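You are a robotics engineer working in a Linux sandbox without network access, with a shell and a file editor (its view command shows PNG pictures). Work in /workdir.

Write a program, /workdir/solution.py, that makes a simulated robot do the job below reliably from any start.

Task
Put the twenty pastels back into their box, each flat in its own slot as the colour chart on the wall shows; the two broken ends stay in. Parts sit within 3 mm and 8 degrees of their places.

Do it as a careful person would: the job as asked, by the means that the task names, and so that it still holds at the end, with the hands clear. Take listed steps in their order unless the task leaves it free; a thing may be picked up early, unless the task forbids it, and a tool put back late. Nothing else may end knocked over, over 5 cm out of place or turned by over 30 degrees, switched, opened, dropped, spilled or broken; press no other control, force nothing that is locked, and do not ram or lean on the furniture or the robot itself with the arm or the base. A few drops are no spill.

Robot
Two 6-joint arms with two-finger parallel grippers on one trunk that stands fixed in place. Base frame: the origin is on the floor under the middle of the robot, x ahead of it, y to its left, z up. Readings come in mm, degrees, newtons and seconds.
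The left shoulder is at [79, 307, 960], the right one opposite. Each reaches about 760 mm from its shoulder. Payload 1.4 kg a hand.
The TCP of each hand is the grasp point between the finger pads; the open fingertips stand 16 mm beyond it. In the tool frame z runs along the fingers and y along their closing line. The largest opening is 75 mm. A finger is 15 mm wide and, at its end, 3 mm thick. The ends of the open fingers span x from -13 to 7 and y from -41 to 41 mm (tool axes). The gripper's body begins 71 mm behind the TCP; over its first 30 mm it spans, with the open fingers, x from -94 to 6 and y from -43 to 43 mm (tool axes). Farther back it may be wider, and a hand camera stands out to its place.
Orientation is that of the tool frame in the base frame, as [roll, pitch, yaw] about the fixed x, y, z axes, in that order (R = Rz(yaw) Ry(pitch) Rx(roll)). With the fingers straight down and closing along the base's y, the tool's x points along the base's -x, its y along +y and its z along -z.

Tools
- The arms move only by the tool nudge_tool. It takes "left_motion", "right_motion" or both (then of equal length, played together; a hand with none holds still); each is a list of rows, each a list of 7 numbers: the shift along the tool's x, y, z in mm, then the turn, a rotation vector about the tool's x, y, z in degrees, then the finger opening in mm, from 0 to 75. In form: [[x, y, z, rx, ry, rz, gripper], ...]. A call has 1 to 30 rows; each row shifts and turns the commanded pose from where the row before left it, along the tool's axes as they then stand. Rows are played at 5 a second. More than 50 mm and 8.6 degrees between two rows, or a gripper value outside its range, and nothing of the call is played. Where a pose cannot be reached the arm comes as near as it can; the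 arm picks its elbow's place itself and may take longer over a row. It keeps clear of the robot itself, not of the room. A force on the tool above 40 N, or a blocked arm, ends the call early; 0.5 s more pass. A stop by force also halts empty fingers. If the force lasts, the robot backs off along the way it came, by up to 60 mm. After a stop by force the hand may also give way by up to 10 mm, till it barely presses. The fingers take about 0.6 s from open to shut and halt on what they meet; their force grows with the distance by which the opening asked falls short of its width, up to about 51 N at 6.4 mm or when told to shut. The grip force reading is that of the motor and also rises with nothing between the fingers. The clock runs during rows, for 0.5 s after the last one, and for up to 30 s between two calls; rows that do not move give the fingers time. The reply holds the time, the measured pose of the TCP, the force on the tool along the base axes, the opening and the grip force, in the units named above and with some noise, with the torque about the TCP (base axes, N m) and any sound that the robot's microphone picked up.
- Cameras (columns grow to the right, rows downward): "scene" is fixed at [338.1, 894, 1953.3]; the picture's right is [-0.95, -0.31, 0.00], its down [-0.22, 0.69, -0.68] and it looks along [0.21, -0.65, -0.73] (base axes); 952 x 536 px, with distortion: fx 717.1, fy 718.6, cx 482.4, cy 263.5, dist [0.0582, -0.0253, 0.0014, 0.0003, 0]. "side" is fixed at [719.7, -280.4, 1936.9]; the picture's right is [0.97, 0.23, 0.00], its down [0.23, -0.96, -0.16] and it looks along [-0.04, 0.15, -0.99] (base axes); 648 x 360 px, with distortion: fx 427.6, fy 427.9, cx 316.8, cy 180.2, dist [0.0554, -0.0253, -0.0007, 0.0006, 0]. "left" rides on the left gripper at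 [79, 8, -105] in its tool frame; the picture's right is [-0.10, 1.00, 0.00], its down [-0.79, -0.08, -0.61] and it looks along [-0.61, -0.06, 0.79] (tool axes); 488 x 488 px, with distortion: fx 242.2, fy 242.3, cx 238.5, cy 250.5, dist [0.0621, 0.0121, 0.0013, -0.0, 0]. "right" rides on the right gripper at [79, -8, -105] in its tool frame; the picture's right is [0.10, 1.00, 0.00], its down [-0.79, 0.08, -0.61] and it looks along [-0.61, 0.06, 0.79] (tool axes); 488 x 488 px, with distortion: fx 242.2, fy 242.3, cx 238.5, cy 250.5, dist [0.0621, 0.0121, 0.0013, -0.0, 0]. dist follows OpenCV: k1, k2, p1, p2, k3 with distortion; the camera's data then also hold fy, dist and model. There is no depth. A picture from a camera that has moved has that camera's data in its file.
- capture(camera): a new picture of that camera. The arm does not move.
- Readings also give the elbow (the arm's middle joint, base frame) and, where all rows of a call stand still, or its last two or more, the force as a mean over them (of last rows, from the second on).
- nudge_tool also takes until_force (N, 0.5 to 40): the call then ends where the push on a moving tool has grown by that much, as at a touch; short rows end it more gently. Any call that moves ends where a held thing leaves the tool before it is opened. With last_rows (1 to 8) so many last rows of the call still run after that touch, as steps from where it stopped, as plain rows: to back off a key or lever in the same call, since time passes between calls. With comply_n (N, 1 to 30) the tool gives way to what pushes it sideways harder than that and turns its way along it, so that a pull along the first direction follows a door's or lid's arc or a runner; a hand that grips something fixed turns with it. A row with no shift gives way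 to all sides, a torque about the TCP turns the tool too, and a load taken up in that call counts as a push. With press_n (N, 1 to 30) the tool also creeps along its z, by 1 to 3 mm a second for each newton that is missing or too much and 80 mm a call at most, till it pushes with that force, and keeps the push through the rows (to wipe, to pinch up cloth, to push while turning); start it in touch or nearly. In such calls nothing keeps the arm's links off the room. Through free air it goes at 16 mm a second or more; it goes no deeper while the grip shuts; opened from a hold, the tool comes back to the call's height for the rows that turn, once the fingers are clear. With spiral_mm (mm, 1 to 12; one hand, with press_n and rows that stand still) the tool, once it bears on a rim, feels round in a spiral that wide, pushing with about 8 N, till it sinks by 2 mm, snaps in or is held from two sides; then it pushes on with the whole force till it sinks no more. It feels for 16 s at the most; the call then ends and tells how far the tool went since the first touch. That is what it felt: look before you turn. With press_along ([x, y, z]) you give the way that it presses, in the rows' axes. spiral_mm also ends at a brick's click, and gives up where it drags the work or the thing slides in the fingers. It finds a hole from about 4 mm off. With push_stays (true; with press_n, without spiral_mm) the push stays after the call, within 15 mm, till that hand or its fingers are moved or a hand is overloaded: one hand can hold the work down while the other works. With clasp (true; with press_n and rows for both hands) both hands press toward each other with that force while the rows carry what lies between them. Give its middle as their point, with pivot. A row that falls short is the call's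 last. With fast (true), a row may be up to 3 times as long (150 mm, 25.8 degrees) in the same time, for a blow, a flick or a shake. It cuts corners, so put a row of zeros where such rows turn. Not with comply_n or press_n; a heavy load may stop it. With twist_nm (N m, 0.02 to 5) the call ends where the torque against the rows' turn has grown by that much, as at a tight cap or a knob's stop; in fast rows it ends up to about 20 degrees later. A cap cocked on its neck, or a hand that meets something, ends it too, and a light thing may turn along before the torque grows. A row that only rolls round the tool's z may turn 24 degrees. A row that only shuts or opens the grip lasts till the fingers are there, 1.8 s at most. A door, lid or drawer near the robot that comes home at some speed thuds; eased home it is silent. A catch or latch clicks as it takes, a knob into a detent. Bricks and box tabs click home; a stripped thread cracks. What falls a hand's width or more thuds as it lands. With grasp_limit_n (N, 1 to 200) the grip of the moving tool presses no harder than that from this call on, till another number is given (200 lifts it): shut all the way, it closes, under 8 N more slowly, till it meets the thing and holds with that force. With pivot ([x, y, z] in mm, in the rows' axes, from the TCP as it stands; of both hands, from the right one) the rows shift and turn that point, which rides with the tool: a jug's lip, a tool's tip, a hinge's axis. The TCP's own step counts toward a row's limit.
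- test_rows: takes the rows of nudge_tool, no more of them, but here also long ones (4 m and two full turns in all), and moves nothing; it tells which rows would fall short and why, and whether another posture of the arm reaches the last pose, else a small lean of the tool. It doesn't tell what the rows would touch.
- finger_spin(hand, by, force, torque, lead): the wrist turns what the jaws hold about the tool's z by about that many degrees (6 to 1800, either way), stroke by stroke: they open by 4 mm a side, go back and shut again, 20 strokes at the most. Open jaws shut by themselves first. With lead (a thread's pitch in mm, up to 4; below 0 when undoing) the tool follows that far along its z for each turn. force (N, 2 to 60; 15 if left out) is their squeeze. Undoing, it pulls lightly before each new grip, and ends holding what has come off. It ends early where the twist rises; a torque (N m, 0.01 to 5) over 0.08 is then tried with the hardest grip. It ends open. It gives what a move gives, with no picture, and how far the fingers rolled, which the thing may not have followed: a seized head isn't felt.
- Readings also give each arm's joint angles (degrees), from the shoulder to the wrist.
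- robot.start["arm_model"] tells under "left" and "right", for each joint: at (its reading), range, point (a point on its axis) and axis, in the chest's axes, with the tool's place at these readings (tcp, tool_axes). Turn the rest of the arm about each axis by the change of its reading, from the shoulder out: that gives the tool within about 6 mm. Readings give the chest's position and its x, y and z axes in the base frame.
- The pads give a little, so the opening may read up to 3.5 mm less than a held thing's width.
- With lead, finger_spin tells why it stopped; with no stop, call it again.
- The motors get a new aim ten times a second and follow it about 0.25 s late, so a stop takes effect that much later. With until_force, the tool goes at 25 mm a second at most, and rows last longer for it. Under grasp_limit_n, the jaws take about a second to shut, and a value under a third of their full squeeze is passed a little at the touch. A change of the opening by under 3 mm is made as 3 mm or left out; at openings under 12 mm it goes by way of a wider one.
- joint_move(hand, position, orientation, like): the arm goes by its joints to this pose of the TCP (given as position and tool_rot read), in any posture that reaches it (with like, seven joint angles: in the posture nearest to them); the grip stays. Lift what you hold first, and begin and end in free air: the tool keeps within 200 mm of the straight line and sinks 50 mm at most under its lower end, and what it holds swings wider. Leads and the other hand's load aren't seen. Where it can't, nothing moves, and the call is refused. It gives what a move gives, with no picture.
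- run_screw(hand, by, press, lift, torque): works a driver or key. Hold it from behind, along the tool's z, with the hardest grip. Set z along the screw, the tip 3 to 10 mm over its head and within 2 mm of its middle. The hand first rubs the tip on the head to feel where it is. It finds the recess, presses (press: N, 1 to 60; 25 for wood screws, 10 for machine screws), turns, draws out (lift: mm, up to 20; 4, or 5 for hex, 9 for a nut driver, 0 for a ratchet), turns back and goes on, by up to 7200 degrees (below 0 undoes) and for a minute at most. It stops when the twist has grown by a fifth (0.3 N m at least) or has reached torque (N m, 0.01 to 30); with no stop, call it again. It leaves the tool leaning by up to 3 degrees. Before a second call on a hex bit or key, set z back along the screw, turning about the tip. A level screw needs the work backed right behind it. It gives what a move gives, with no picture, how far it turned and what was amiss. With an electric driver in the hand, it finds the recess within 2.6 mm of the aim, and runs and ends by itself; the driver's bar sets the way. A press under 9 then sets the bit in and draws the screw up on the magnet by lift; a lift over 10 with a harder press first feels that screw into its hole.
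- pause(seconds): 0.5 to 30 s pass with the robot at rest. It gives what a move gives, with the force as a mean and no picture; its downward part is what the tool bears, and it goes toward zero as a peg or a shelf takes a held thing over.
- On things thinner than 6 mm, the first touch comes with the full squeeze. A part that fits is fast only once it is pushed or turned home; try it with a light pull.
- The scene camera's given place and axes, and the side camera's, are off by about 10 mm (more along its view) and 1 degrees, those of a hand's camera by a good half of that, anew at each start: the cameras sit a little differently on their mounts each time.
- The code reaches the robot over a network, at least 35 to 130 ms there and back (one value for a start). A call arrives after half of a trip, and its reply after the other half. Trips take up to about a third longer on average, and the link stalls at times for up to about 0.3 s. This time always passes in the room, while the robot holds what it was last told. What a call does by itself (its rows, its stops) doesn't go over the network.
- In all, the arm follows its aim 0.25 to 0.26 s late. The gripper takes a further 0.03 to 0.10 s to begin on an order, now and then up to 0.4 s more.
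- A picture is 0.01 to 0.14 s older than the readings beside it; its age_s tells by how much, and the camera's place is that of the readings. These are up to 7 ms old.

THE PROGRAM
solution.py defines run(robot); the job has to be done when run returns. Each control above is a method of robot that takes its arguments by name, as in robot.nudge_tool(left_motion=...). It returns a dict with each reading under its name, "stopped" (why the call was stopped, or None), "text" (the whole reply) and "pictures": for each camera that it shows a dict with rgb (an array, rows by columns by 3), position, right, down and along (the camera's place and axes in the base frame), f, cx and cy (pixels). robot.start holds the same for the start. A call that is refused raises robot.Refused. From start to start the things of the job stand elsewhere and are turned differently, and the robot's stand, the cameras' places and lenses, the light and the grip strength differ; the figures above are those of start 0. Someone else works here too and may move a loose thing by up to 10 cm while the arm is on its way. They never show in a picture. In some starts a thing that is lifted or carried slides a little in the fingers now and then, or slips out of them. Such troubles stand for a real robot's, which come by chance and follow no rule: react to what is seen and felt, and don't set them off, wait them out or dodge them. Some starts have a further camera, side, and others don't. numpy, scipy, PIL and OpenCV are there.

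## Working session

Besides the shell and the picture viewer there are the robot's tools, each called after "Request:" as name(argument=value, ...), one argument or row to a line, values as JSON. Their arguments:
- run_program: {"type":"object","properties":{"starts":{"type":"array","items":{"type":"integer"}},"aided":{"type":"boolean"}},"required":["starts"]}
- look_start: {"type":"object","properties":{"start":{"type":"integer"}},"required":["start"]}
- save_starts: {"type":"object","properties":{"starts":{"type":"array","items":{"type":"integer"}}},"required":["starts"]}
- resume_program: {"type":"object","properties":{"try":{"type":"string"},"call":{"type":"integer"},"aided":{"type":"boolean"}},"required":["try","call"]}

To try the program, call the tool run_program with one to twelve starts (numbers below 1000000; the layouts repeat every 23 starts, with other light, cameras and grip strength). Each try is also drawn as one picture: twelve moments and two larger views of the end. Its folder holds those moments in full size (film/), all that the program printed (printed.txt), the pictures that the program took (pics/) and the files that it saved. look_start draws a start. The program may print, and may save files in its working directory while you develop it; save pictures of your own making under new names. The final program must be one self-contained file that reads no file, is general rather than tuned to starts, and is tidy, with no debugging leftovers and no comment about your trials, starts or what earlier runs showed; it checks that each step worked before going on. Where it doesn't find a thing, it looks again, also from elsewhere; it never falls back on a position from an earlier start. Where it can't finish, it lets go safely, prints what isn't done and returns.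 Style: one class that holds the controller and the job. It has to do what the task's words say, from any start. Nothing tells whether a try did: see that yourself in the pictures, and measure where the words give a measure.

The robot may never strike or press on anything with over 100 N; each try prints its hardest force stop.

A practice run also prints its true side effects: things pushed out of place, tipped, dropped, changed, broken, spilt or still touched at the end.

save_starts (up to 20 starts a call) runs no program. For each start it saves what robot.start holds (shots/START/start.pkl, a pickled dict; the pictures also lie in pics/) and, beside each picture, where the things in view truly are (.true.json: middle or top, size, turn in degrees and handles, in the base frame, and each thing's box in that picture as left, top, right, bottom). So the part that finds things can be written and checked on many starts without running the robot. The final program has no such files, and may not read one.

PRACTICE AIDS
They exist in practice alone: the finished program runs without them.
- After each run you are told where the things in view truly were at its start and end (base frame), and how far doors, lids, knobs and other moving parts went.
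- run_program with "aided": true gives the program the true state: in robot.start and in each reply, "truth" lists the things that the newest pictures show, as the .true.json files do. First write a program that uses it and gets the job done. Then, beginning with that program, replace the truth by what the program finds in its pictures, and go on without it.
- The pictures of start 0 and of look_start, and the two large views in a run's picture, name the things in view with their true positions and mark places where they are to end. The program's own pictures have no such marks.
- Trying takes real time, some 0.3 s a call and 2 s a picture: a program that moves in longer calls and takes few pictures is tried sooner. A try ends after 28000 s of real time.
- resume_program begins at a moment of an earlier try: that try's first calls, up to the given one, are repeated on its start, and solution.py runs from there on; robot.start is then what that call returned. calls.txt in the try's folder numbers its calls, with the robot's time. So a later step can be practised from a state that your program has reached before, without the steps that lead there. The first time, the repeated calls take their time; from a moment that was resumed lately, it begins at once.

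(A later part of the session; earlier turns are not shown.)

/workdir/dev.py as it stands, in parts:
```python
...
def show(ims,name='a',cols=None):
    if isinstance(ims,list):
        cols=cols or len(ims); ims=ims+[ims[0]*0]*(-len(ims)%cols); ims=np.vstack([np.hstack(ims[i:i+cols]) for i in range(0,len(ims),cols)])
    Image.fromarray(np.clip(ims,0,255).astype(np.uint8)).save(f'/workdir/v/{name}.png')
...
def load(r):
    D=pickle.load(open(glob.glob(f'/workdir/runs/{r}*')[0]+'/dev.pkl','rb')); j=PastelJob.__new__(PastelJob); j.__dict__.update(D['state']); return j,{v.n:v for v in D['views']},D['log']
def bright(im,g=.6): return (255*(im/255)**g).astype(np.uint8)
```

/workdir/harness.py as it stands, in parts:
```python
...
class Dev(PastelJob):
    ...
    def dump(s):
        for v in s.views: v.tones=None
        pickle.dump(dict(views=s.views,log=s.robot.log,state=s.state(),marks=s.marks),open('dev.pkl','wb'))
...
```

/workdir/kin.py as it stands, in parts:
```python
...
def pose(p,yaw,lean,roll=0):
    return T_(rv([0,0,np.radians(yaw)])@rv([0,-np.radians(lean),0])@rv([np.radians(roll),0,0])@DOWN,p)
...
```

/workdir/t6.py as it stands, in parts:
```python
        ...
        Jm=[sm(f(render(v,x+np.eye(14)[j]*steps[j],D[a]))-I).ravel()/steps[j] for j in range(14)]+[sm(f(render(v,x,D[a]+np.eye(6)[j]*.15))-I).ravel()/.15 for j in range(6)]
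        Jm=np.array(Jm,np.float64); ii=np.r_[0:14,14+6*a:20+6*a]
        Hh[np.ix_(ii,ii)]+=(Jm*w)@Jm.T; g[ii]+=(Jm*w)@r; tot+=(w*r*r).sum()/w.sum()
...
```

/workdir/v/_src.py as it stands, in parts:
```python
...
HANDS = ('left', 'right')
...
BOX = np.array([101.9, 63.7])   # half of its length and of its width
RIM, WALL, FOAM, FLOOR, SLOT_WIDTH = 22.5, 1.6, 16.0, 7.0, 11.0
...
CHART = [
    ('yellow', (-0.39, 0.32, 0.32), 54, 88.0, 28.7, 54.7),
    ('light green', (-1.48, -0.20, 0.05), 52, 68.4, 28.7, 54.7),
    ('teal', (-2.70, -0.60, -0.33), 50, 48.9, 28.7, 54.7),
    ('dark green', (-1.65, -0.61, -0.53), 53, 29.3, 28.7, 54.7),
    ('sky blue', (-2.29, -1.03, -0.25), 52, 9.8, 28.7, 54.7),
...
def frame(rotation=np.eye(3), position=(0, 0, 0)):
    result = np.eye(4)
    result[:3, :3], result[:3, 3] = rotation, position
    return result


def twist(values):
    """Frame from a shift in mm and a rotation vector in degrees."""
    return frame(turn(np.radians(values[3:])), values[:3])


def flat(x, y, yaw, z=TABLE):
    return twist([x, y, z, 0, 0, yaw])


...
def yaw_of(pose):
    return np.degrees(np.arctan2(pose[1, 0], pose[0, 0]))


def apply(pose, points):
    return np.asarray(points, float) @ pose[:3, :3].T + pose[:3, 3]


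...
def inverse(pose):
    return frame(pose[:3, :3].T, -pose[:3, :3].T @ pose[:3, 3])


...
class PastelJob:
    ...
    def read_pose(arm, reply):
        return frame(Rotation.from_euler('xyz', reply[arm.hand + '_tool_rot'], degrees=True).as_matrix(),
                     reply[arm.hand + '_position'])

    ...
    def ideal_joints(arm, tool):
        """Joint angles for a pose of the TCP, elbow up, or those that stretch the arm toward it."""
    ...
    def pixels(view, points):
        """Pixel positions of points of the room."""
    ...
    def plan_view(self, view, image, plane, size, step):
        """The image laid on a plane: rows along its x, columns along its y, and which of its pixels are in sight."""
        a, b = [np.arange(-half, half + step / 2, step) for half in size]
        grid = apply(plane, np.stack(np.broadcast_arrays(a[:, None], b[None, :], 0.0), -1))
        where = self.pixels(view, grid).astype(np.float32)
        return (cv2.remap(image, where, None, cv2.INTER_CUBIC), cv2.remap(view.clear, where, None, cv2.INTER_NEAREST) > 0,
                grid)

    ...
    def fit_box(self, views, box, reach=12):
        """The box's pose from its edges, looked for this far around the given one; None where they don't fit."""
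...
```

Request:
run_program(
  starts=[109,110],
  aided=true,
)

```text
start 109: the program ran to its end; ended at 345 s after 173 calls; force stops 0; side effects: pastel box was pushed out of place; picture: runs/009_start109/film.png
truly, at the start (base frame, mm): black pastel middle [475.0, 64.0, 765.0], turned 114.0 degrees; dark grey pastel middle [384.0, 128.0, 765.0], turned 55.0 degrees; umber pastel middle [397.0, 53.0, 765.0], turned 69.0 degrees; navy blue pastel middle [490.0, -64.0, 765.0], turned 89.0 degrees; royal blue pastel middle [449.0, -76.0, 765.0], turned -103.0 degrees; sky blue pastel middle [494.0, 336.0, 765.0], turned 166.0 degrees; dark green pastel middle [357.0, 273.0, 765.0], turned -112.0 degrees; teal pastel middle [451.0, -164.0, 765.0], turned -54.0 degrees; light green pastel middle [350.0, -259.0, 765.0], turned -31.0 degrees; yellow pastel middle [408.0, 340.0, 765.0], turned 120.0 degrees; dark brown pastel middle [434.0, 127.0, 765.0], turned -87.0 degrees; sienna pastel middle [477.0, -282.0, 765.0], turned -97.0 degrees; violet pastel middle [298.0, 13.0, 765.0], turned -29.0 degrees; magenta pastel middle [299.0, 227.0, 765.0], turned -39.0 degrees; red pastel middle [385.0, -179.0, 765.0], turned 155.0 degrees; dark orange pastel middle [322.0, 358.0, 765.0], turned -158.0 degrees
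truly, at the end (base frame, mm): black pastel middle [449.0, 388.0, 765.0], turned 178.0 degrees; dark grey pastel middle [466.0, 260.0, 765.0], turned 0.0 degrees; umber pastel middle [447.0, 212.0, 765.0], turned -1.0 degrees; navy blue pastel middle [490.0, -64.0, 765.0], turned 89.0 degrees; royal blue pastel middle [449.0, -76.0, 765.0], turned -103.0 degrees; sky blue pastel middle [494.0, 336.0, 765.0], turned 166.0 degrees; dark green pastel middle [357.0, 273.0, 765.0], turned -112.0 degrees; teal pastel middle [451.0, -164.0, 765.0], turned -54.0 degrees; light green pastel middle [350.0, -259.0, 765.0], turned -31.0 degrees; yellow pastel middle [408.0, 340.0, 765.0], turned 120.0 degrees; dark brown pastel middle [430.0, 150.0, 765.0], turned -33.0 degrees; sienna pastel middle [477.0, -282.0, 765.0], turned -97.0 degrees; violet pastel middle [365.0, 133.0, 765.0], turned -1.0 degrees; magenta pastel middle [299.0, 227.0, 765.0], turned -39.0 degrees; red pastel middle [385.0, -179.0, 765.0], turned 155.0 degrees; dark orange pastel middle [322.0, 358.0, 765.0], turned -158.0 degrees
[51 88s] missing [] [631.44 54.97] [431.82 42.71]
[51 88s] ferry umber left 0 0 0 [399.35 55.89] [448.00 220.00]
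[55 125s] settle [1.77 0.66 -2.12] z 2.12 [0.05 0.36 0.21]
[57 129s] settle [-1.26 1.39 -0.07] z 0.07 [-0.36 -0.34 0.33]
[58 131s] grip 9.00 30.80 hold [0.25 -0.84 -0.39]
[59 132s] lifted 9.00
[62 138s] lay 2.88
[64 141s] ferry dark grey left 0 0 0 [384.93 131.48] [464.00 268.00]
[67 147s] settle [0.73 0.76 -2.57] z 2.57 [-0.04 0.20 -0.22]
[69 151s] settle [-2.36 0.46 -0.65] z 0.65 [-0.11 0.00 -0.28]
[70 153s] grip 9.00 31.70 hold [2.92 -0.70 -0.14]
[71 155s] lifted 9.00
[74 160s] lay 2.22
[76 163s] ferry black left 180 14 0 [476.86 66.35] [448.00 396.00]
[79 170s] settle [-3.05 -0.49 -3.30] z 3.94 [-0.03 -0.13 0.01]
[81 173s] settle [-0.36 0.65 -1.85] z 1.88 [0.04 -0.20 -0.06]
[83 177s] settle [-0.90 0.64 -1.23] z 1.41 [0.03 -0.33 -0.01]
[85 180s] settle [0.85 2.21 0.44] z -0.64 [-0.28 0.00 -0.03]
[86 182s] grip 9.30 31.30 hold [-0.39 -2.81 0.75]
[87 184s] lifted 9.00
[90 190s] lay 0.37
[92 193s] ferry peach right 0 0 0 [308.78 88.45] [448.00 -228.00]
[96 204s] settle [-1.09 1.42 -3.62] z 3.62 [-0.09 -0.33 -0.13]
[98 208s] settle [0.55 0.54 -0.31] z 0.31 [0.04 0.02 -0.20]
[99 210s] grip 9.00 31.40 hold [-0.57 -1.06 0.13]
[100 211s] lifted 9.00
[103 218s] lay 1.44
[105 220s] ferry violet left 180 0 0 [299.69 14.79] [368.00 140.00]
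[109 232s] settle [-0.23 -2.09 -3.10] z 3.10 [0.39 0.01 0.42]
[111 236s] settle [1.02 -0.07 2.15] z -2.15 [-0.29 0.54 0.32]
[113 239s] settle [-0.33 -1.66 -2.53] z 2.53 [0.40 -0.09 0.31]
[115 243s] settle [-0.84 -0.29 -0.46] z 0.46 [-0.10 0.15 0.41]
[116 245s] grip 9.00 30.80 hold [-1.19 0.24 -0.65]
[117 247s] lifted 9.00
[120 252s] lay 0.19
[122 255s] ferry dark brown left 180 0 0 [435.35 130.15] [432.00 156.00]
[125 261s] settle [0.32 0.81 -3.90] z 3.90 [0.15 -0.20 -0.31]
[127 265s] settle [-0.01 1.50 -1.19] z 1.19 [0.05 -0.10 -0.20]
[128 267s] grip 9.00 31.30 hold [-0.49 -1.11 1.06]
[129 268s] lifted 9.00
[132 274s] lay 1.87
[136 280s] pull left [0.60 -0.52 0.00] 29.94
[137 282s] down [0.53 -5.33 -1.09] 0.68
[139 287s] end [12.58 -1.16 -0.41]
[144 294s] box [12.07 3.73 0.00] 1.66

start 110: the program ran to its end; ended at 370 s after 180 calls; force stops 0; side effects: pastel box was pushed out of place; picture: runs/009_start110/film.png
truly, at the start (base frame, mm): black pastel middle [588.0, 117.0, 765.0], turned 98.0 degrees; dark grey pastel middle [454.0, -134.0, 765.0], turned 22.0 degrees; umber pastel middle [530.0, -96.0, 765.0], turned -22.0 degrees; navy blue pastel middle [548.0, 53.0, 765.0], turned 130.0 degrees; royal blue pastel middle [432.0, -287.0, 765.0], turned 28.0 degrees; sky blue pastel middle [412.0, 141.0, 765.0], turned -37.0 degrees; dark green pastel middle [481.0, 77.0, 765.0], turned 129.0 degrees; teal pastel middle [541.0, -321.0, 765.0], turned 100.0 degrees; light green pastel middle [438.0, -332.0, 765.0], turned -166.0 degrees; yellow pastel middle [582.0, -46.0, 765.0], turned -8.0 degrees; dark brown pastel middle [567.0, -204.0, 765.0], turned -94.0 degrees; sienna pastel middle [407.0, -45.0, 765.0], turned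 -105.0 degrees; violet pastel middle [587.0, -126.0, 765.0], turned -109.0 degrees; magenta pastel middle [412.0, 48.0, 765.0], turned 55.0 degrees; red pastel middle [421.0, -189.0, 765.0], turned 44.0 degrees; dark orange pastel middle [565.0, 169.0, 765.0], turned -13.0 degrees
truly, at the end (base frame, mm): black pastel middle [588.0, 117.0, 765.0], turned 98.0 degrees; dark grey pastel middle [499.0, -181.0, 765.0], turned -59.0 degrees; umber pastel middle [451.0, -389.0, 765.0], turned 0.0 degrees; navy blue pastel middle [511.0, 53.0, 765.0], turned 62.0 degrees; royal blue pastel middle [432.0, -287.0, 765.0], turned 28.0 degrees; sky blue pastel middle [412.0, 141.0, 765.0], turned -37.0 degrees; dark green pastel middle [481.0, 77.0, 765.0], turned 129.0 degrees; teal pastel middle [541.0, -321.0, 765.0], turned 100.0 degrees; light green pastel middle [438.0, -332.0, 765.0], turned -166.0 degrees; yellow pastel middle [450.0, -229.0, 765.0], turned 30.0 degrees; dark brown pastel middle [567.0, -204.0, 765.0], turned -94.0 degrees; sienna pastel middle [414.0, -487.0, 765.0], turned 150.0 degrees; violet pastel middle [499.0, -325.0, 765.0], turned -88.0 degrees; magenta pastel middle [412.0, 48.0, 765.0], turned 55.0 degrees; red pastel middle [421.0, -189.0, 765.0], turned 44.0 degrees; dark orange pastel middle [565.0, 169.0, 765.0], turned -13.0 degrees
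02 -0.25 0.25]
[56 124s] settle [4.04 0.06 3.34] z -4.77 [0.22 0.26 0.15]
[58 128s] settle [-3.04 1.47 -2.87] z 3.91 [-0.18 -0.23 -0.02]
[60 132s] settle [-1.53 0.50 0.29] z 0.41 [0.01 -0.12 -0.16]
[61 134s] grip 8.80 33.10 hold [2.20 -0.61 1.61]
[62 135s] lifted 8.80
[65 143s] lay -0.37
[67 146s] ferry navy blue left 180 26 0 [546.70 54.48] [448.00 204.00]
[71 155s] settle [-2.11 -0.75 -2.51] z 3.18 [-0.13 -0.02 0.24]
[73 159s] settle [1.86 -0.09 0.11] z -0.92 [0.13 0.16 -0.12]
[75 163s] settle [0.06 2.25 -2.23] z 1.97 [-0.07 -0.20 -0.05]
[77 166s] settle [-1.05 1.14 -1.05] z 1.40 [-0.22 -0.51 -0.31]
[79 169s] grip 0.00 40.60 hold [5.58 2.04 13.92]
[80 171s] lifted 0.00
[83 176s] lay -2.29
[85 179s] ferry umber right 180 14 0 [528.51 -95.16] [448.00 -388.00]
[89 190s] settle [-0.82 2.29 -3.43] z 3.52 [-0.13 -0.27 -0.21]
[91 193s] settle [1.51 1.32 0.42] z -0.77 [-0.04 -0.09 -0.36]
[92 195s] grip 8.80 32.10 hold [-1.08 -1.88 0.98]
[93 197s] lifted 8.80
[96 203s] lay -0.04
[98 205s] ferry dark grey right 180 0 0 [452.64 -132.43] [496.00 -180.00]
[101 211s] settle [-2.23 -0.62 -2.97] z 2.97 [0.07 -0.21 -0.20]
[103 215s] settle [-1.47 1.13 -1.26] z 1.26 [-0.06 -0.22 0.03]
[104 217s] grip 8.80 31.80 hold [1.55 -1.28 1.25]
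[105 219s] lifted 8.80
[108 226s] lay 0.42
[110 229s] ferry peach right 180 14 0 [496.80 -7.90] [432.00 -436.00]
[113 237s] settle [-2.88 -3.04 -3.48] z 4.07 [-0.02 -0.09 0.27]
[115 240s] settle [-1.40 -0.77 -0.95] z 1.26 [0.10 0.01 0.19]
[116 242s] grip 8.80 31.50 hold [1.56 1.51 1.28]
[117 244s] lifted 8.80
[120 251s] lay 0.69
[122 254s] ferry violet right 0 26 0 [585.95 -124.74] [496.00 -324.00]
[125 260s] settle [-1.27 -0.29 -1.40] z 1.81 [-0.04 0.17 -0.01]
[127 264s] settle [-0.49 0.96 -1.64] z 1.68 [-0.08 0.46 0.20]
[129 268s] settle [-1.08 -0.17 -1.03] z 1.40 [0.11 0.27 -0.11]
[131 271s] settle [-1.33 -0.51 -0.73] z 1.24 [-0.03 -0.04 -0.17]
[132 273s] grip 8.80 32.60 hold [3.41 -0.06 1.85]
[133 275s] lifted 8.80
[136 280s] lay 1.33
[138 283s] ferry sienna right 0 0 0 [406.57 -43.59] [416.00 -484.00]
[141 290s] settle [-1.01 -1.98 -4.43] z 4.43 [0.16 -0.11 0.05]
[143 293s] settle [-0.84 -1.40 1.09] z -1.09 [-0.10 -0.24 0.05]
[145 297s] settle [-0.25 0.28 0.45] z -0.45 [-0.03 -0.22 0.24]
[146 299s] grip 9.20 32.80 hold [-0.07 -0.33 -0.85]
[147 301s] lifted 9.20
[150 308s] lay 0.55
[154 315s] pull right [-2.63 0.99 0.00] 41.95
[155 318s] down [-1.06 -0.41 -0.01] 0.71
[157 324s] end [10.20 5.50 -2.59]
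[162 331s] box [12.77 5.55 0.00] 0.53
```

```bash
cd /workdir && cat > t39.py <<'EOF'
from dev import *
j,V,L=load('009_start110')
for n,name,k,r in L:
    if 76<=n<=80 and name!='capture': print(n,name,[r[a] for a in r if a.startswith('left_') and a not in('left_elbow','left_torque')],r.get('stopped'),[a for a in r if 'left' not in a and 'right' not in a],[(t['centre'],t['yaw'],t['tilt']) for t in r.get('truth',[]) if 'navy' in t['name']])
ks=[k for k in V if 52<=k<=135]; print(ks)
show([cv2.resize(bright(V[k].rgb[100:330,120:370]),None,fx=2,fy=2,interpolation=cv2.INTER_CUBIC) for k in (63,70,81,94,106,124,134,148)],cols=4)
EOF
python3 t39.py; sed -n 75,82p runs/009_start110/calls.txt | cut -c1-400
```

```text
76 nudge_tool [[540.1, 61.5, 797.2], [-177.6, 26.5, 132.6], [-0.9, -0.8, -2.5], 30.2, 0.1, [24.3, 55.2, 0.0, 66.4, 34.7, 77.6, -21.1]] None ['stopped', 'time_s', 'chest position', 'chest axes', 'truth'] [([548.0, 53.0, 765.0], 130.0, 0)]
77 nudge_tool [[542.7, 56.2, 785.5], [-178.0, 27.4, 132.5], [1.9, 1.0, 2.5], 30.2, 0.0, [24.7, 56.4, 0.0, 67.1, 31.6, 77.9, -20.6]] None ['stopped', 'time_s', 'chest position', 'chest axes', 'truth'] [([548.0, 53.0, 765.0], 130.0, 0)]
78 nudge_tool [[542.4, 57.8, 799.2], [-177.7, 26.8, 132.7], [-1.6, 0.9, -3.1], 30.2, 0.1, [24.5, 55.6, 0.0, 65.3, 34.9, 77.8, -20.7]] None ['stopped', 'time_s', 'chest position', 'chest axes', 'truth'] [([548.0, 53.0, 765.0], 130.0, 0)]
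79 nudge_tool [[540.8, 57.1, 798.2], [-177.6, 26.5, 132.7], [1.8, 0.2, 0.0], [1.23, -0.26, -0.33], 0.0, 40.6, [24.7, 55.7, 0.0, 65.3, 35.2, 77.8, -20.7]] None ['stopped', 'time_s', 'chest position', 'chest axes', 'truth'] [([548.0, 53.0, 765.0], 130.0, 0)]
80 nudge_tool [[537.9, 57.3, 810.0], [-177.2, 25.7, 132.7], [0.4, 0.5, -4.3], 0.0, 40.4, [24.8, 55.0, 0.0, 63.6, 38.5, 77.8, -20.6]] None ['stopped', 'time_s', 'chest position', 'chest axes', 'truth'] [([548.0, 53.0, 765.0], 130.0, 0)]
[53, 63, 70, 81, 88, 94, 100, 106, 112, 118, 124, 134]
75 162.6 s nudge_tool
76 163.8 s nudge_tool
77 166.2 s nudge_tool
78 167.4 s nudge_tool
79 169.4 s nudge_tool
80 170.6 s nudge_tool
81 170.6 s capture
82 174.0 s nudge_tool
```

```bash
cd /workdir && cat >> dev.py <<'EOF'
def trace(j,L):
    C={}; Q={}; out=[]
    for n,name,k,r in L:
        if name=='joint_move': C[k['hand']]=frame(Rotation.from_euler('xyz',k['orientation'],degrees=True).as_matrix(),k['position'])
        for a in j.arms:
            rows=k.get(a.hand+'_motion')
            if rows:
                A=[j.ideal_joints(a,C[a.hand])]
                for row in rows: C[a.hand]=C[a.hand]@twist(row[:6]); A.append(j.ideal_joints(a,C[a.hand]))
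                out.append(Record(n=n,arm=a,aims=np.array(A),q0=Q[a.hand],q=j.ideal_joints(a,j.read_pose(a,r)),r=r))
            if a.hand+'_position' in r and name!='capture': Q[a.hand]=j.ideal_joints(a,j.read_pose(a,r))
    return out
EOF
cat > t40.py <<'EOF'
from dev import *
for run in sys.argv[1:]:
    j,V,L=load(run); T=trace(j,L)
    for a in j.arms:
        S=[t for t in T if t.arm is a and len(t.aims)==10 and t.n>52]
        if len(S)<3: continue
        s=f'{run} {a.hand} {len(S)}'
        for k in range(6):
            s+=f' | j{k+1}'
            for sg in (1,-1):
                e=[(t.aims[-1]-t.q)[k]*sg*a.signs[k]*1 for t in S if np.sign(t.aims[-1]-t.aims[3])[k]*a.signs[k]==sg]
                s+=f' {np.mean(e):.2f}±{np.std(e):.2f}({len(e)})' if e else ' -'
        print(s)
        if run==sys.argv[1]:
            for t in S[:14]: print('   ',t.n,t.aims[-1]-t.aims[3],t.aims[-1]-t.q,t.q[1:4], [u.q-t.q for u in T if u.n==t.n+1 and len(u.aims)==8])
EOF
python3 t40.py 009_start109 009_start110
```

```text
009_start109 left 21 | j1 0.41±0.16(15) 0.44±0.09(6) | j2 1.22±0.22(20) 1.10±0.00(1) | j3 1.10±0.33(20) 0.28±0.00(1) | j4 0.13±0.00(1) 1.25±0.27(20) | j5 0.72±0.18(9) 0.52±0.11(12) | j6 0.72±0.17(13) 0.73±0.16(8)
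    55 [ -1.00   3.34   1.17  -4.75  -1.00   1.00] [ -0.35   1.39   0.54  -0.73  -0.43   0.70] [ 43.95  90.33  48.82] []
    57 [ -1.00   2.26   1.46  -3.93   1.00   1.00] [ -0.25   1.13   0.95  -1.40   0.49   0.95] [ 44.35  89.98  49.28] [array([  0.09,  -0.05,   0.09,  -0.26,  -0.06,  -0.11])]
    62 [ -1.00   2.76   1.11  -4.23  -1.00  -1.62] [ -0.42   1.51   0.81  -1.08  -0.43  -0.96] [ 50.65  77.71  54.81] []
    67 [  1.00   4.12   1.87  -5.83  -1.00   1.00] [  0.31   1.48   0.59  -1.06  -0.59   0.40] [ 37.82 101.50  44.08] []
    69 [  1.00   3.01   1.29  -4.69   1.00  -1.00] [  0.60   1.25   0.93  -1.20   0.73  -0.52] [ 38.24 101.25  43.94] [array([ -0.14,   0.02,   0.07,  -0.07,  -0.10,   0.05])]
    74 [ -1.00   2.13   2.20  -4.61  -1.00  -1.43] [ -0.49   1.18   1.24  -1.25  -0.57  -0.84] [ 53.78  71.88  57.57] []
    79 [ -1.00   2.64   2.41  -5.20  -1.00  -1.86] [ -0.42   1.18   1.37  -1.30  -0.75  -0.77] [ 55.54  66.58  49.54] []
    81 [ -1.00   1.64   1.76  -3.66   1.00  -1.00] [ -0.18   1.49   0.85  -1.12   0.94  -0.53] [ 55.45  67.27  48.98] []
    83 [  1.00   1.76   2.10  -4.33  -1.00   1.00] [  0.38   1.55   0.89  -1.10  -0.53   0.66] [ 55.49  67.30  48.79] []
    85 [  1.00   1.85   1.85  -4.07   1.00   1.00] [  0.44   1.36   0.96  -1.08   0.58   0.72] [ 55.75  67.29  48.63] [array([ -0.07,   0.01,  -0.09,   0.01,  -0.07,  -0.06])]
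    90 [ -1.00   2.74   2.11  -5.27  -1.00   1.08] [ -0.70   1.02   1.14  -1.40  -0.61   0.58] [ 38.95  98.94  32.03] []
    93 [-10.93 -10.62  -3.98  23.22   3.06  10.22] [ -0.13  -1.10  -0.28   0.13   0.52   0.81] [ 18.76  89.26  75.51] []
    109 [ -1.00   3.42   1.98  -5.64  -1.00   1.00] [ -0.38   1.30   1.03  -1.12  -0.40   0.88] [ 44.69  88.25  49.95] []
    111 [ -1.00   2.29   2.10  -4.81   1.00   1.00] [ -0.38   0.61   1.32  -1.44   0.66   0.79] [ 45.58  88.06  49.96] []
009_start109 right 4 | j1 - 0.31±0.15(4) | j2 1.42±0.06(3) 1.26±0.00(1) | j3 0.66±0.10(3) 1.54±0.00(1) | j4 0.82±0.00(1) 0.84±0.06(3) | j5 0.49±0.25(3) 0.72±0.00(1) | j6 0.47±0.17(3) 0.70±0.00(1)
    96 [ -1.00   1.42   4.54  -5.93  -1.00  -1.00] [ -0.39   1.51   0.68  -0.76  -0.63  -0.59] [ 63.44  50.84  63.81] []
    98 [ -1.00   1.24   2.73  -3.93   1.00   1.00] [ -0.35   1.41   0.54  -0.86   0.72   0.70] [ 63.70  51.17  63.56] [array([  0.03,   0.09,  -0.24,   0.26,  -0.08,   0.03])]
    103 [ -1.00   3.06   1.52  -4.62  -1.00  -1.00] [ -0.43   1.35   0.78  -0.91  -0.70  -0.58] [ 45.23  87.33  46.45] []
    173 [ -0.18  -2.00  -5.90   7.91  -0.03  -0.14] [ -0.06  -1.26  -1.54   0.82  -0.15  -0.23] [ 49.27  57.97  73.45] []
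009_start110 left 5 | j1 0.33±0.09(3) 0.47±0.07(2) | j2 1.38±0.22(5) - | j3 0.50±0.22(5) - | j4 - 0.70±0.28(5) | j5 0.92±0.10(3) 0.80±0.14(2) | j6 0.56±0.19(3) 0.55±0.02(2)
009_start110 right 26 | j1 0.38±0.15(10) 0.36±0.09(16) | j2 1.07±0.22(25) -0.04±0.00(1) | j3 1.29±0.50(25) -1.38±0.00(1) | j4 -1.14±0.00(1) 1.24±0.38(25) | j5 0.79±0.24(14) 0.76±0.10(12) | j6 0.57±0.14(11) 0.57±0.16(15)
```

```bash
cd /workdir && cat > t41.py <<'EOF'
import dev
from dev import *
data=[]
for run,n0 in (('009_start109',144),('009_start110',162)):
    j,V,L=load(run); data+=[[j,v,j.box] for n,v in V.items() if n>=n0]
S=np.array([[x,y,sl,SLOT_WIDTH] for n,c,L,x,y,sl in CHART]); B=np.array([-BOX[0],BOX[0],-BOX[1],BOX[1]])
for it in range(4):
    R=[]
    for d in data:
        j,v,b=d
        for p,s in zip(j.pastels,S): p.slot=s[:2].copy(); p.slot_length=s[2]
        f=j.fit_box([v],b,4)
        if f is None: print('none',v.n); continue
        d[2]=f; g=j.dbg; m=g.good&(g.weight>.5); R.append(np.c_[g.points,g.normals[:,:2],g.outer,g.off][m])
        if it==3: print(v.n,v.arm.hand[0],apply(inverse(j.box),f[:3,3])[:2],round(yaw_of(f)-yaw_of(j.box),2),len(g.good),g.agree[g.outer].mean().round(2),g.agree[~g.outer].mean().round(2),end=';')
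    R=np.concatenate(R); s=''
    for n in ((-1,0),(1,0),(0,-1),(0,1)):
        for z in (0,RIM):
            m=(R[:,5]==1)&(R[:,3:5]==n).all(1)&(R[:,2]==z)
            if m.sum(): s+=f' {n}z{z:.0f}: {np.median(R[m,6]):.2f}±{R[m,6].std():.2f}({m.sum()})'
    print(s)
    for k,sl in enumerate(S):
        o=[];c=[]
        for n in ((-1,0),(1,0),(0,-1),(0,1)):
            m=(R[:,5]==0)&(R[:,3:5]==n).all(1)&(abs(R[:,0]-sl[0])<8)&(abs(R[:,1]-sl[1])<sl[2]/2+.1); o.append(np.median(R[m,6]) if m.sum()>1 else np.nan); c.append(m.sum())
        if it==3: print(CHART[k][0],sl,np.array(o),c)
        sl[0]+=np.nanmean([-o[0],o[1]]); o=np.nan_to_num(o); sl[1]+=(o[3]-o[2])/2; sl[2]+=o[3]+o[2]
pickle.dump((S,[(d[1].n,d[2]) for d in data]),open('v/slots.pkl','wb'))
out=[]
for hand in HANDS:
  for sel in (lambda e:e[0]<-60,lambda e:e[0]>=-60):
    T=0;Wt=1e-6
    for j,v,b in data:
        e=apply(inverse(b),v.pose[:3,3])
        if v.arm.hand==hand and sel(e):
            im,cl,g=j.plan_view(v,((v.rgb/255)**2.2).astype(np.float32),b@flat(0,0,0,FOAM),(110,70),.3); w=cl/np.linalg.norm(g-v.pose[:3,3],axis=2)**6*1e13; T=T+im*w[...,None]; Wt=Wt+w
    im=np.ascontiguousarray(np.uint8(np.clip(T/Wt[...,None]*2.5,0,1)**.45*255))
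    for s in S:
        for sx in(-1,1):
            for sy in(-1,1): cv2.circle(im,(int(round((s[1]+sy*s[2]/2+70)/.3)),int(round((s[0]+sx*s[3]/2+110)/.3))),1,(255,255,0),-1)
    out.append(im[::-1,::-1])
show(out)
EOF
python3 t41.py 2>&1 | sed 's/np.int64//g'
```

```text
none 150
 (-1, 0)z0: -0.01±0.41(42) (-1, 0)z22: -0.28±0.53(133) (1, 0)z22: -0.23±0.48(84) (0, -1)z0: -0.01±0.12(58) (0, -1)z22: -0.07±0.48(222) (0, 1)z0: 0.18±0.37(37) (0, 1)z22: -0.34±0.52(182)
none 150
 (-1, 0)z0: -0.24±0.26(42) (-1, 0)z22: -0.24±0.39(135) (1, 0)z22: -0.28±0.72(81) (0, -1)z0: -0.01±0.14(59) (0, -1)z22: -0.02±0.42(212) (0, 1)z0: 0.03±0.47(39) (0, 1)z22: -0.48±0.52(205)
none 150
 (-1, 0)z0: -0.23±0.18(42) (-1, 0)z22: -0.25±0.35(137) (1, 0)z22: -0.29±0.72(80) (0, -1)z0: -0.21±0.13(58) (0, -1)z22: -0.02±0.41(212) (0, 1)z0: 0.13±0.49(40) (0, 1)z22: -0.49±0.51(202)
144 l [ -0.37   0.08] 0.01 134 0.8 0.81;146 l [  0.83  -2.00] -0.19 112 0.97 0.81;148 l [  1.55  -1.05] -0.26 114 0.9 0.91;none 150
152 l [ -0.86  -3.22] -0.51 123 0.92 0.92;154 l [  1.22  -1.50] -0.15 117 0.74 0.97;156 l [ -1.02  -1.20] -0.24 121 0.63 0.81;158 l [  0.11  -0.96] -0.03 133 0.9 0.88;160 l [  0.67  -1.44] -0.09 123 0.74 0.91;162 l [ -1.16  -3.14] -0.31 98 0.79 0.9;166 r [ -0.82  -0.64] -0.05 115 0.97 0.94;168 r [ -0.09  -1.74] -0.08 105 0.87 0.92;170 r [  0.24  -2.00] -0.12 125 0.76 0.93;172 r [  0.26  -1.41] -0.03 89 0.81 0.96;162 r [  0.17   0.12] 0.2 144 0.66 0.9;165 l [  0.61   0.57] 0.27 100 0.73 0.97;169 r [ -0.04   1.08] 0.15 102 0.9 0.96;171 r [ -0.53   1.33] 0.38 112 0.83 0.91;173 r [  0.26   0.80] 0.4 116 0.67 0.84;175 r [ -0.28  -0.53] 0.19 120 0.6 0.92;177 r [ -0.05   0.47] 0.33 123 0.89 0.93;179 r [ -0.51   0.95] 0.33 91 0.92 0.96; (-1, 0)z0: -0.24±0.19(42) (-1, 0)z22: -0.25±0.35(137) (1, 0)z22: -0.28±0.68(78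) (0, -1)z0: -0.07±0.14(58) (0, -1)z22: -0.02±0.40(214) (0, 1)z0: 0.04±0.48(40) (0, 1)z22: -0.48±0.51(197)
yellow [ 87.68  28.70  54.70  11.00] [   nan   0.01    nan    nan] [(0), (38), (1), (0)]
light green [ 68.18  29.96  54.80  11.00] [   nan   0.01  -0.02  -0.03] [(0), (30), (6), (4)]
teal [ 48.92  29.10  55.50  11.00] [   nan   0.00    nan  -0.02] [(0), (40), (0), (6)]
dark green [ 30.18  29.02  56.20  11.00] [  0.00  -0.00   0.15  -0.02] [(14), (52), (8), (8)]
sky blue [ 10.59  29.05  55.22  11.00] [  0.00  -0.00   0.05  -0.00] [(15), (34), (8), (8)]
royal blue [ -9.23  28.61  54.86  11.00] [ -0.23  -0.00  -0.01  -0.03] [(16), (32), (7), (10)]
navy blue [-29.06  28.59  55.22  11.00] [ -0.01  -0.01   0.01  -0.02] [(36), (25), (8), (11)]
umber [-48.52  29.04  54.48  11.00] [ -0.04  -0.01  -0.01   0.05] [(34), (16), (7), (10)]
dark grey [-67.77  28.12  54.86  11.00] [ -0.01  -0.01  -0.01   0.05] [(52), (16), (7), (13)]
black [-86.99  27.62  54.80  11.00] [ -0.01  -0.01  -0.01  -0.10] [(48), (12), (7), (12)]
white [ 87.09 -33.40  52.41  11.00] [   nan  -0.03    nan    nan] [(0), (17), (0), (0)]
ochre [ 68.13 -33.70  51.80  11.00] [   nan  -0.00    nan    nan] [(0), (26), (0), (0)]
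peach [ 48.71 -33.63  51.67  11.00] [   nan  -0.01   0.26    nan] [(0), (43), (7), (0)]
light orange [ 29.22 -33.27  53.99  11.00] [ -0.24  -0.24   0.08  -0.03] [(14), (57), (7), (9)]
dark orange [  9.34 -33.16  53.95  11.00] [  0.00  -0.01   0.11   0.01] [(13), (36), (6), (9)]
red [-10.51 -33.99  52.38  11.00] [  0.00  -0.01   0.02    nan] [(13), (33), (8), (0)]
magenta [-30.00 -33.59  52.55  11.00] [ -0.01  -0.24   0.24   0.01] [(37), (19), (7), (9)]
violet [-49.10 -33.91  52.46  11.00] [ -0.01  -0.00  -0.01  -0.02] [(30), (15), (6), (8)]
sienna [-69.08 -33.97  51.88  11.00] [ -0.02  -0.01   0.00   0.01] [(49), (12), (10), (7)]
dark brown [-88.86 -33.85  52.11  11.00] [ -0.01  -0.01   0.00   0.05] [(44), (12), (9), (7)]
```

View /workdir/v/a.png

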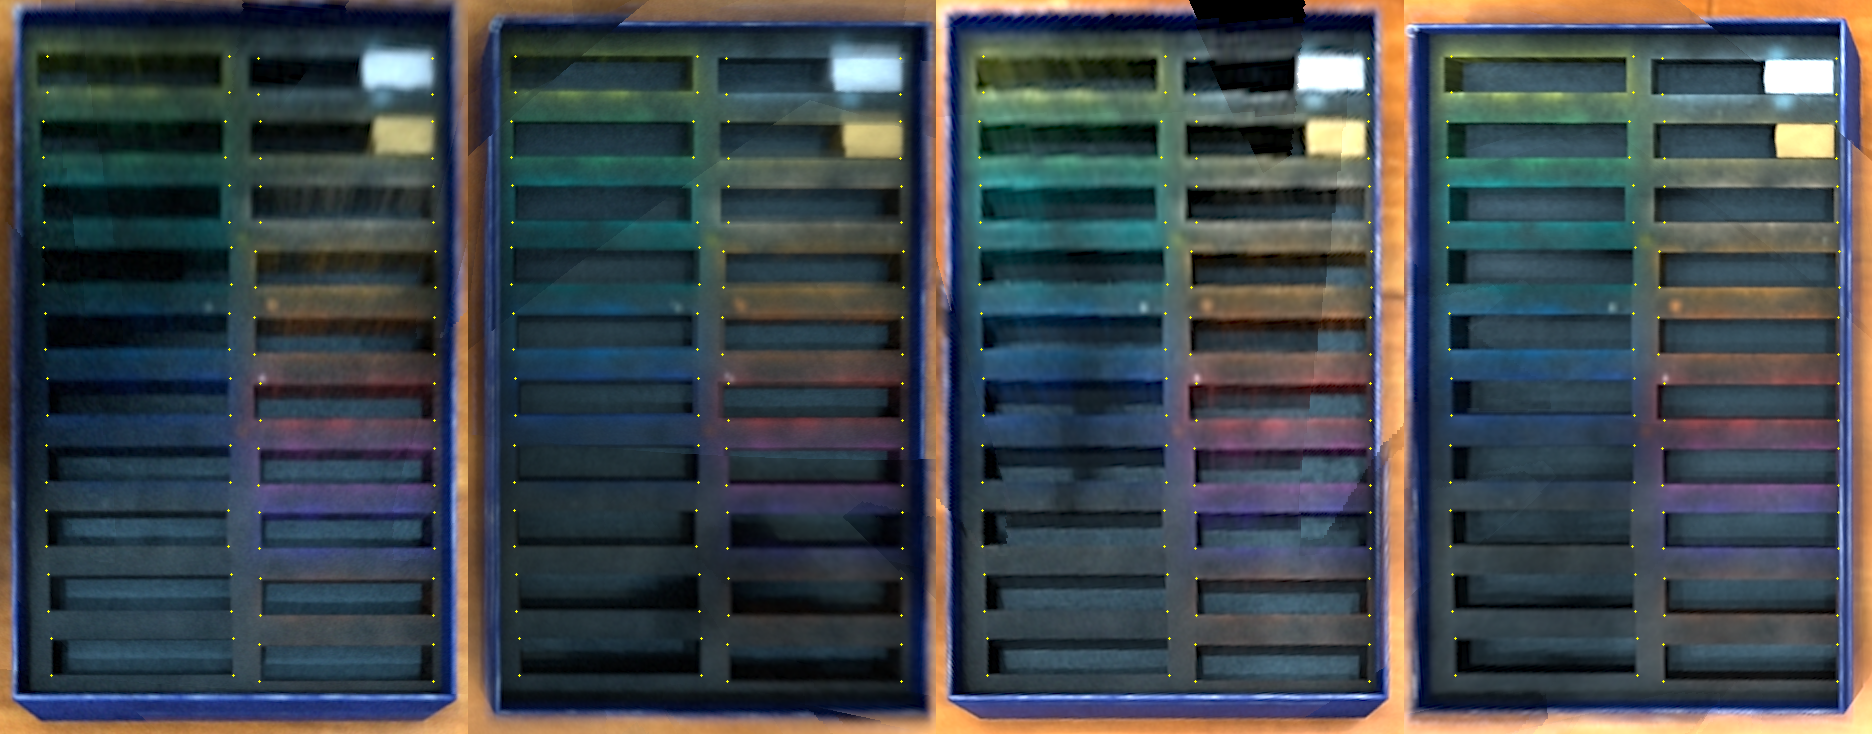

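```bash
cd /workdir && cat > t42.py <<'EOF'
from dev import *
S,Bs=pickle.load(open('v/slots.pkl','rb')); data=[]; names=set()
for run,n0 in (('009_start109',144),('009_start110',162)):
    j,V,L=load(run); data+=[[j,v] for n,v in V.items() if n>=n0]
    for v in V.values(): names|={(t['name'],t['size'][0]) for t in v.truth or []}
print(sorted(names))
data=[d+[b[1]] for d,b in zip(data,Bs) if b[0]!=150]
def prof(p,n,half,z=FOAM,need=.2):
    s=np.arange(-6,6.01,.1); T=0;W=1e-9; t=np.array([-n[1],n[0],0])
    for j,v,b in data:
        e=apply(inverse(b),v.pose[:3,3]); P=np.r_[p,z]
        if (P-e)[:2]@n<need*e[2]: continue
        if need>0 and (abs((P+(e-P)*(RIM-FOAM)/(e[2]-FOAM))[:2])>BOX-2.5).any(): continue
        px=j.pixels(v,apply(b,P+s[:,None,None]*np.r_[n,0]+np.linspace(-half,half,15)[:,None]*t))[...,::-1].T
        if map_coordinates(v.clear,px,order=0).min()==0: continue
        l=map_coordinates(((v.rgb/255)**2.2).sum(2),px,order=1).mean(0); w=(e[2]/((P-e)**2).sum()*150)**3; T=T+w*l/l.mean(); W+=w
    if W<1e-3: return np.nan,0
    g=gaussian_filter1d(T/W,3,order=1)*(1 if need>0 else -1); k=15+g[15:-15].argmax(); return s[k],g[k]*10
for k,(x,y,L,w) in enumerate(S):
    o=[prof(np.array([x,y])+n*np.array([w/2,L/2]),n,3 if n[1] else 12) for n in np.array([(-1,0),(1,0),(0,-1),(0,1)])]; c=np.array(o)[:,1]; o=np.array(o)[:,0]
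    sk=[prof(np.array([x+w/2,y+d]),np.array([1,0]),5)[0] for d in (-18,18)]
    print(f'{CHART[k][0]:13s}',np.array([x-w/2-o[0],x+w/2+o[1],y-L/2-o[2],y+L/2+o[3]]),f'w {w+o[0]+o[1]:.1f} L {L+o[2]+o[3]:.1f}',c,f'skew {sk[1]-sk[0]:.1f}')
for x,y in ((87,-39),(68,-42)):
    print([y+prof(np.array([x+d,y]),np.array([0,1]),.5,17,-.2)[0] for d in(-3.5,-2,0,2,3.5)], -59-prof(np.array([x,-59]),np.array([0,-1]),2,17,-.3)[0])
EOF
python3 t42.py | sed 's/np.float64//g'
```

```text
[('black pastel', 46.0), ('dark brown pastel', 51.0), ('dark green pastel', 55.0), ('dark grey pastel', 53.0), ('dark orange pastel', 52.0), ('light green pastel', 53.0), ('magenta pastel', 51.0), ('navy blue pastel', 54.0), ('red pastel', 53.0), ('royal blue pastel', 53.0), ('sienna pastel', 51.0), ('sky blue pastel', 54.0), ('teal pastel', 52.0), ('umber pastel', 53.0), ('violet pastel', 51.0), ('yellow pastel', 54.0)]
yellow        [   nan  93.09   2.65  58.25] w nan L 55.6 [  0.00   1.51   1.37   2.05] skew -0.2
light green   [   nan  73.68   2.38  57.34] w nan L 55.0 [  0.00   1.05   1.53   1.60] skew 0.1
teal          [   nan  54.32   3.05  56.83] w nan L 53.8 [  0.00   1.16   1.07   1.75] skew -0.2
dark green    [ 24.78  35.78   0.67  57.21] w 11.0 L 56.5 [  0.95   1.01   1.29   1.59] skew 0.2
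sky blue      [  5.09  15.99   1.29  56.66] w 10.9 L 55.4 [  1.34   1.31   1.40   1.80] skew -0.1
royal blue    [-14.61  -3.71   1.19  56.01] w 10.9 L 54.8 [  1.25   0.99   1.24   1.47] skew -0.1
navy blue     [-34.46 -23.66   0.87  56.18] w 10.8 L 55.3 [  1.10   0.72   1.04   1.40] skew -0.1
umber         [-54.00 -43.10   1.70  56.23] w 10.9 L 54.5 [  1.13   0.86   1.16   1.52] skew -0.1
dark grey     [-73.16 -62.26   0.70  55.51] w 10.9 L 54.8 [  1.15   0.98   1.25   1.61] skew -0.1
black         [-92.59 -81.59   0.23  54.82] w 11.0 L 54.6 [  1.50   0.74   1.04   1.58] skew -0.1
white         [   nan  88.06 -64.10  -3.79] w nan L 60.3 [  0.00  -0.06   0.01   2.37] skew -4.4
ochre         [   nan  78.13 -64.10  -4.50] w nan L 59.6 [  0.00   0.20   0.00   1.98] skew -4.9
peach         [   nan  53.90 -59.62  -4.70] w nan L 54.9 [  0.00   1.41   1.95   2.84] skew 0.3
light orange  [ 23.82  34.62 -60.05  -6.20] w 10.8 L 53.9 [  1.98   1.36   1.07   1.58] skew 0.1
dark orange   [  3.83  14.73 -60.04  -6.08] w 10.9 L 54.0 [  1.62   1.42   1.27   1.36] skew 0.1
red           [-15.92  -5.12 -64.70  -5.50] w 10.8 L 59.2 [  1.43   1.02   0.85   2.14] skew 0.1
magenta       [-35.41 -24.61 -60.00  -7.41] w 10.8 L 52.6 [  1.45   0.74   0.81   1.47] skew -0.2
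violet        [-54.50 -43.70 -64.53  -7.80] w 10.8 L 56.7 [  1.42   0.89   1.73   1.45] skew -0.1
sienna        [-74.57 -63.67 -64.41  -7.93] w 10.9 L 56.5 [  1.18   1.17   1.18   1.27] skew -0.2
dark brown    [-94.16 -83.36 -64.40  -7.64] w 10.8 L 56.8 [  1.28   0.95   1.62   1.51] skew -0.1
[(-38.700000000000024), (-38.50000000000002), (-38.50000000000002), (-38.800000000000026), (-38.800000000000026)] -58.69999999999998
[(-41.800000000000026), (-41.60000000000002), (-41.40000000000002), (-41.40000000000002), (-41.700000000000024)] -58.99999999999998
```

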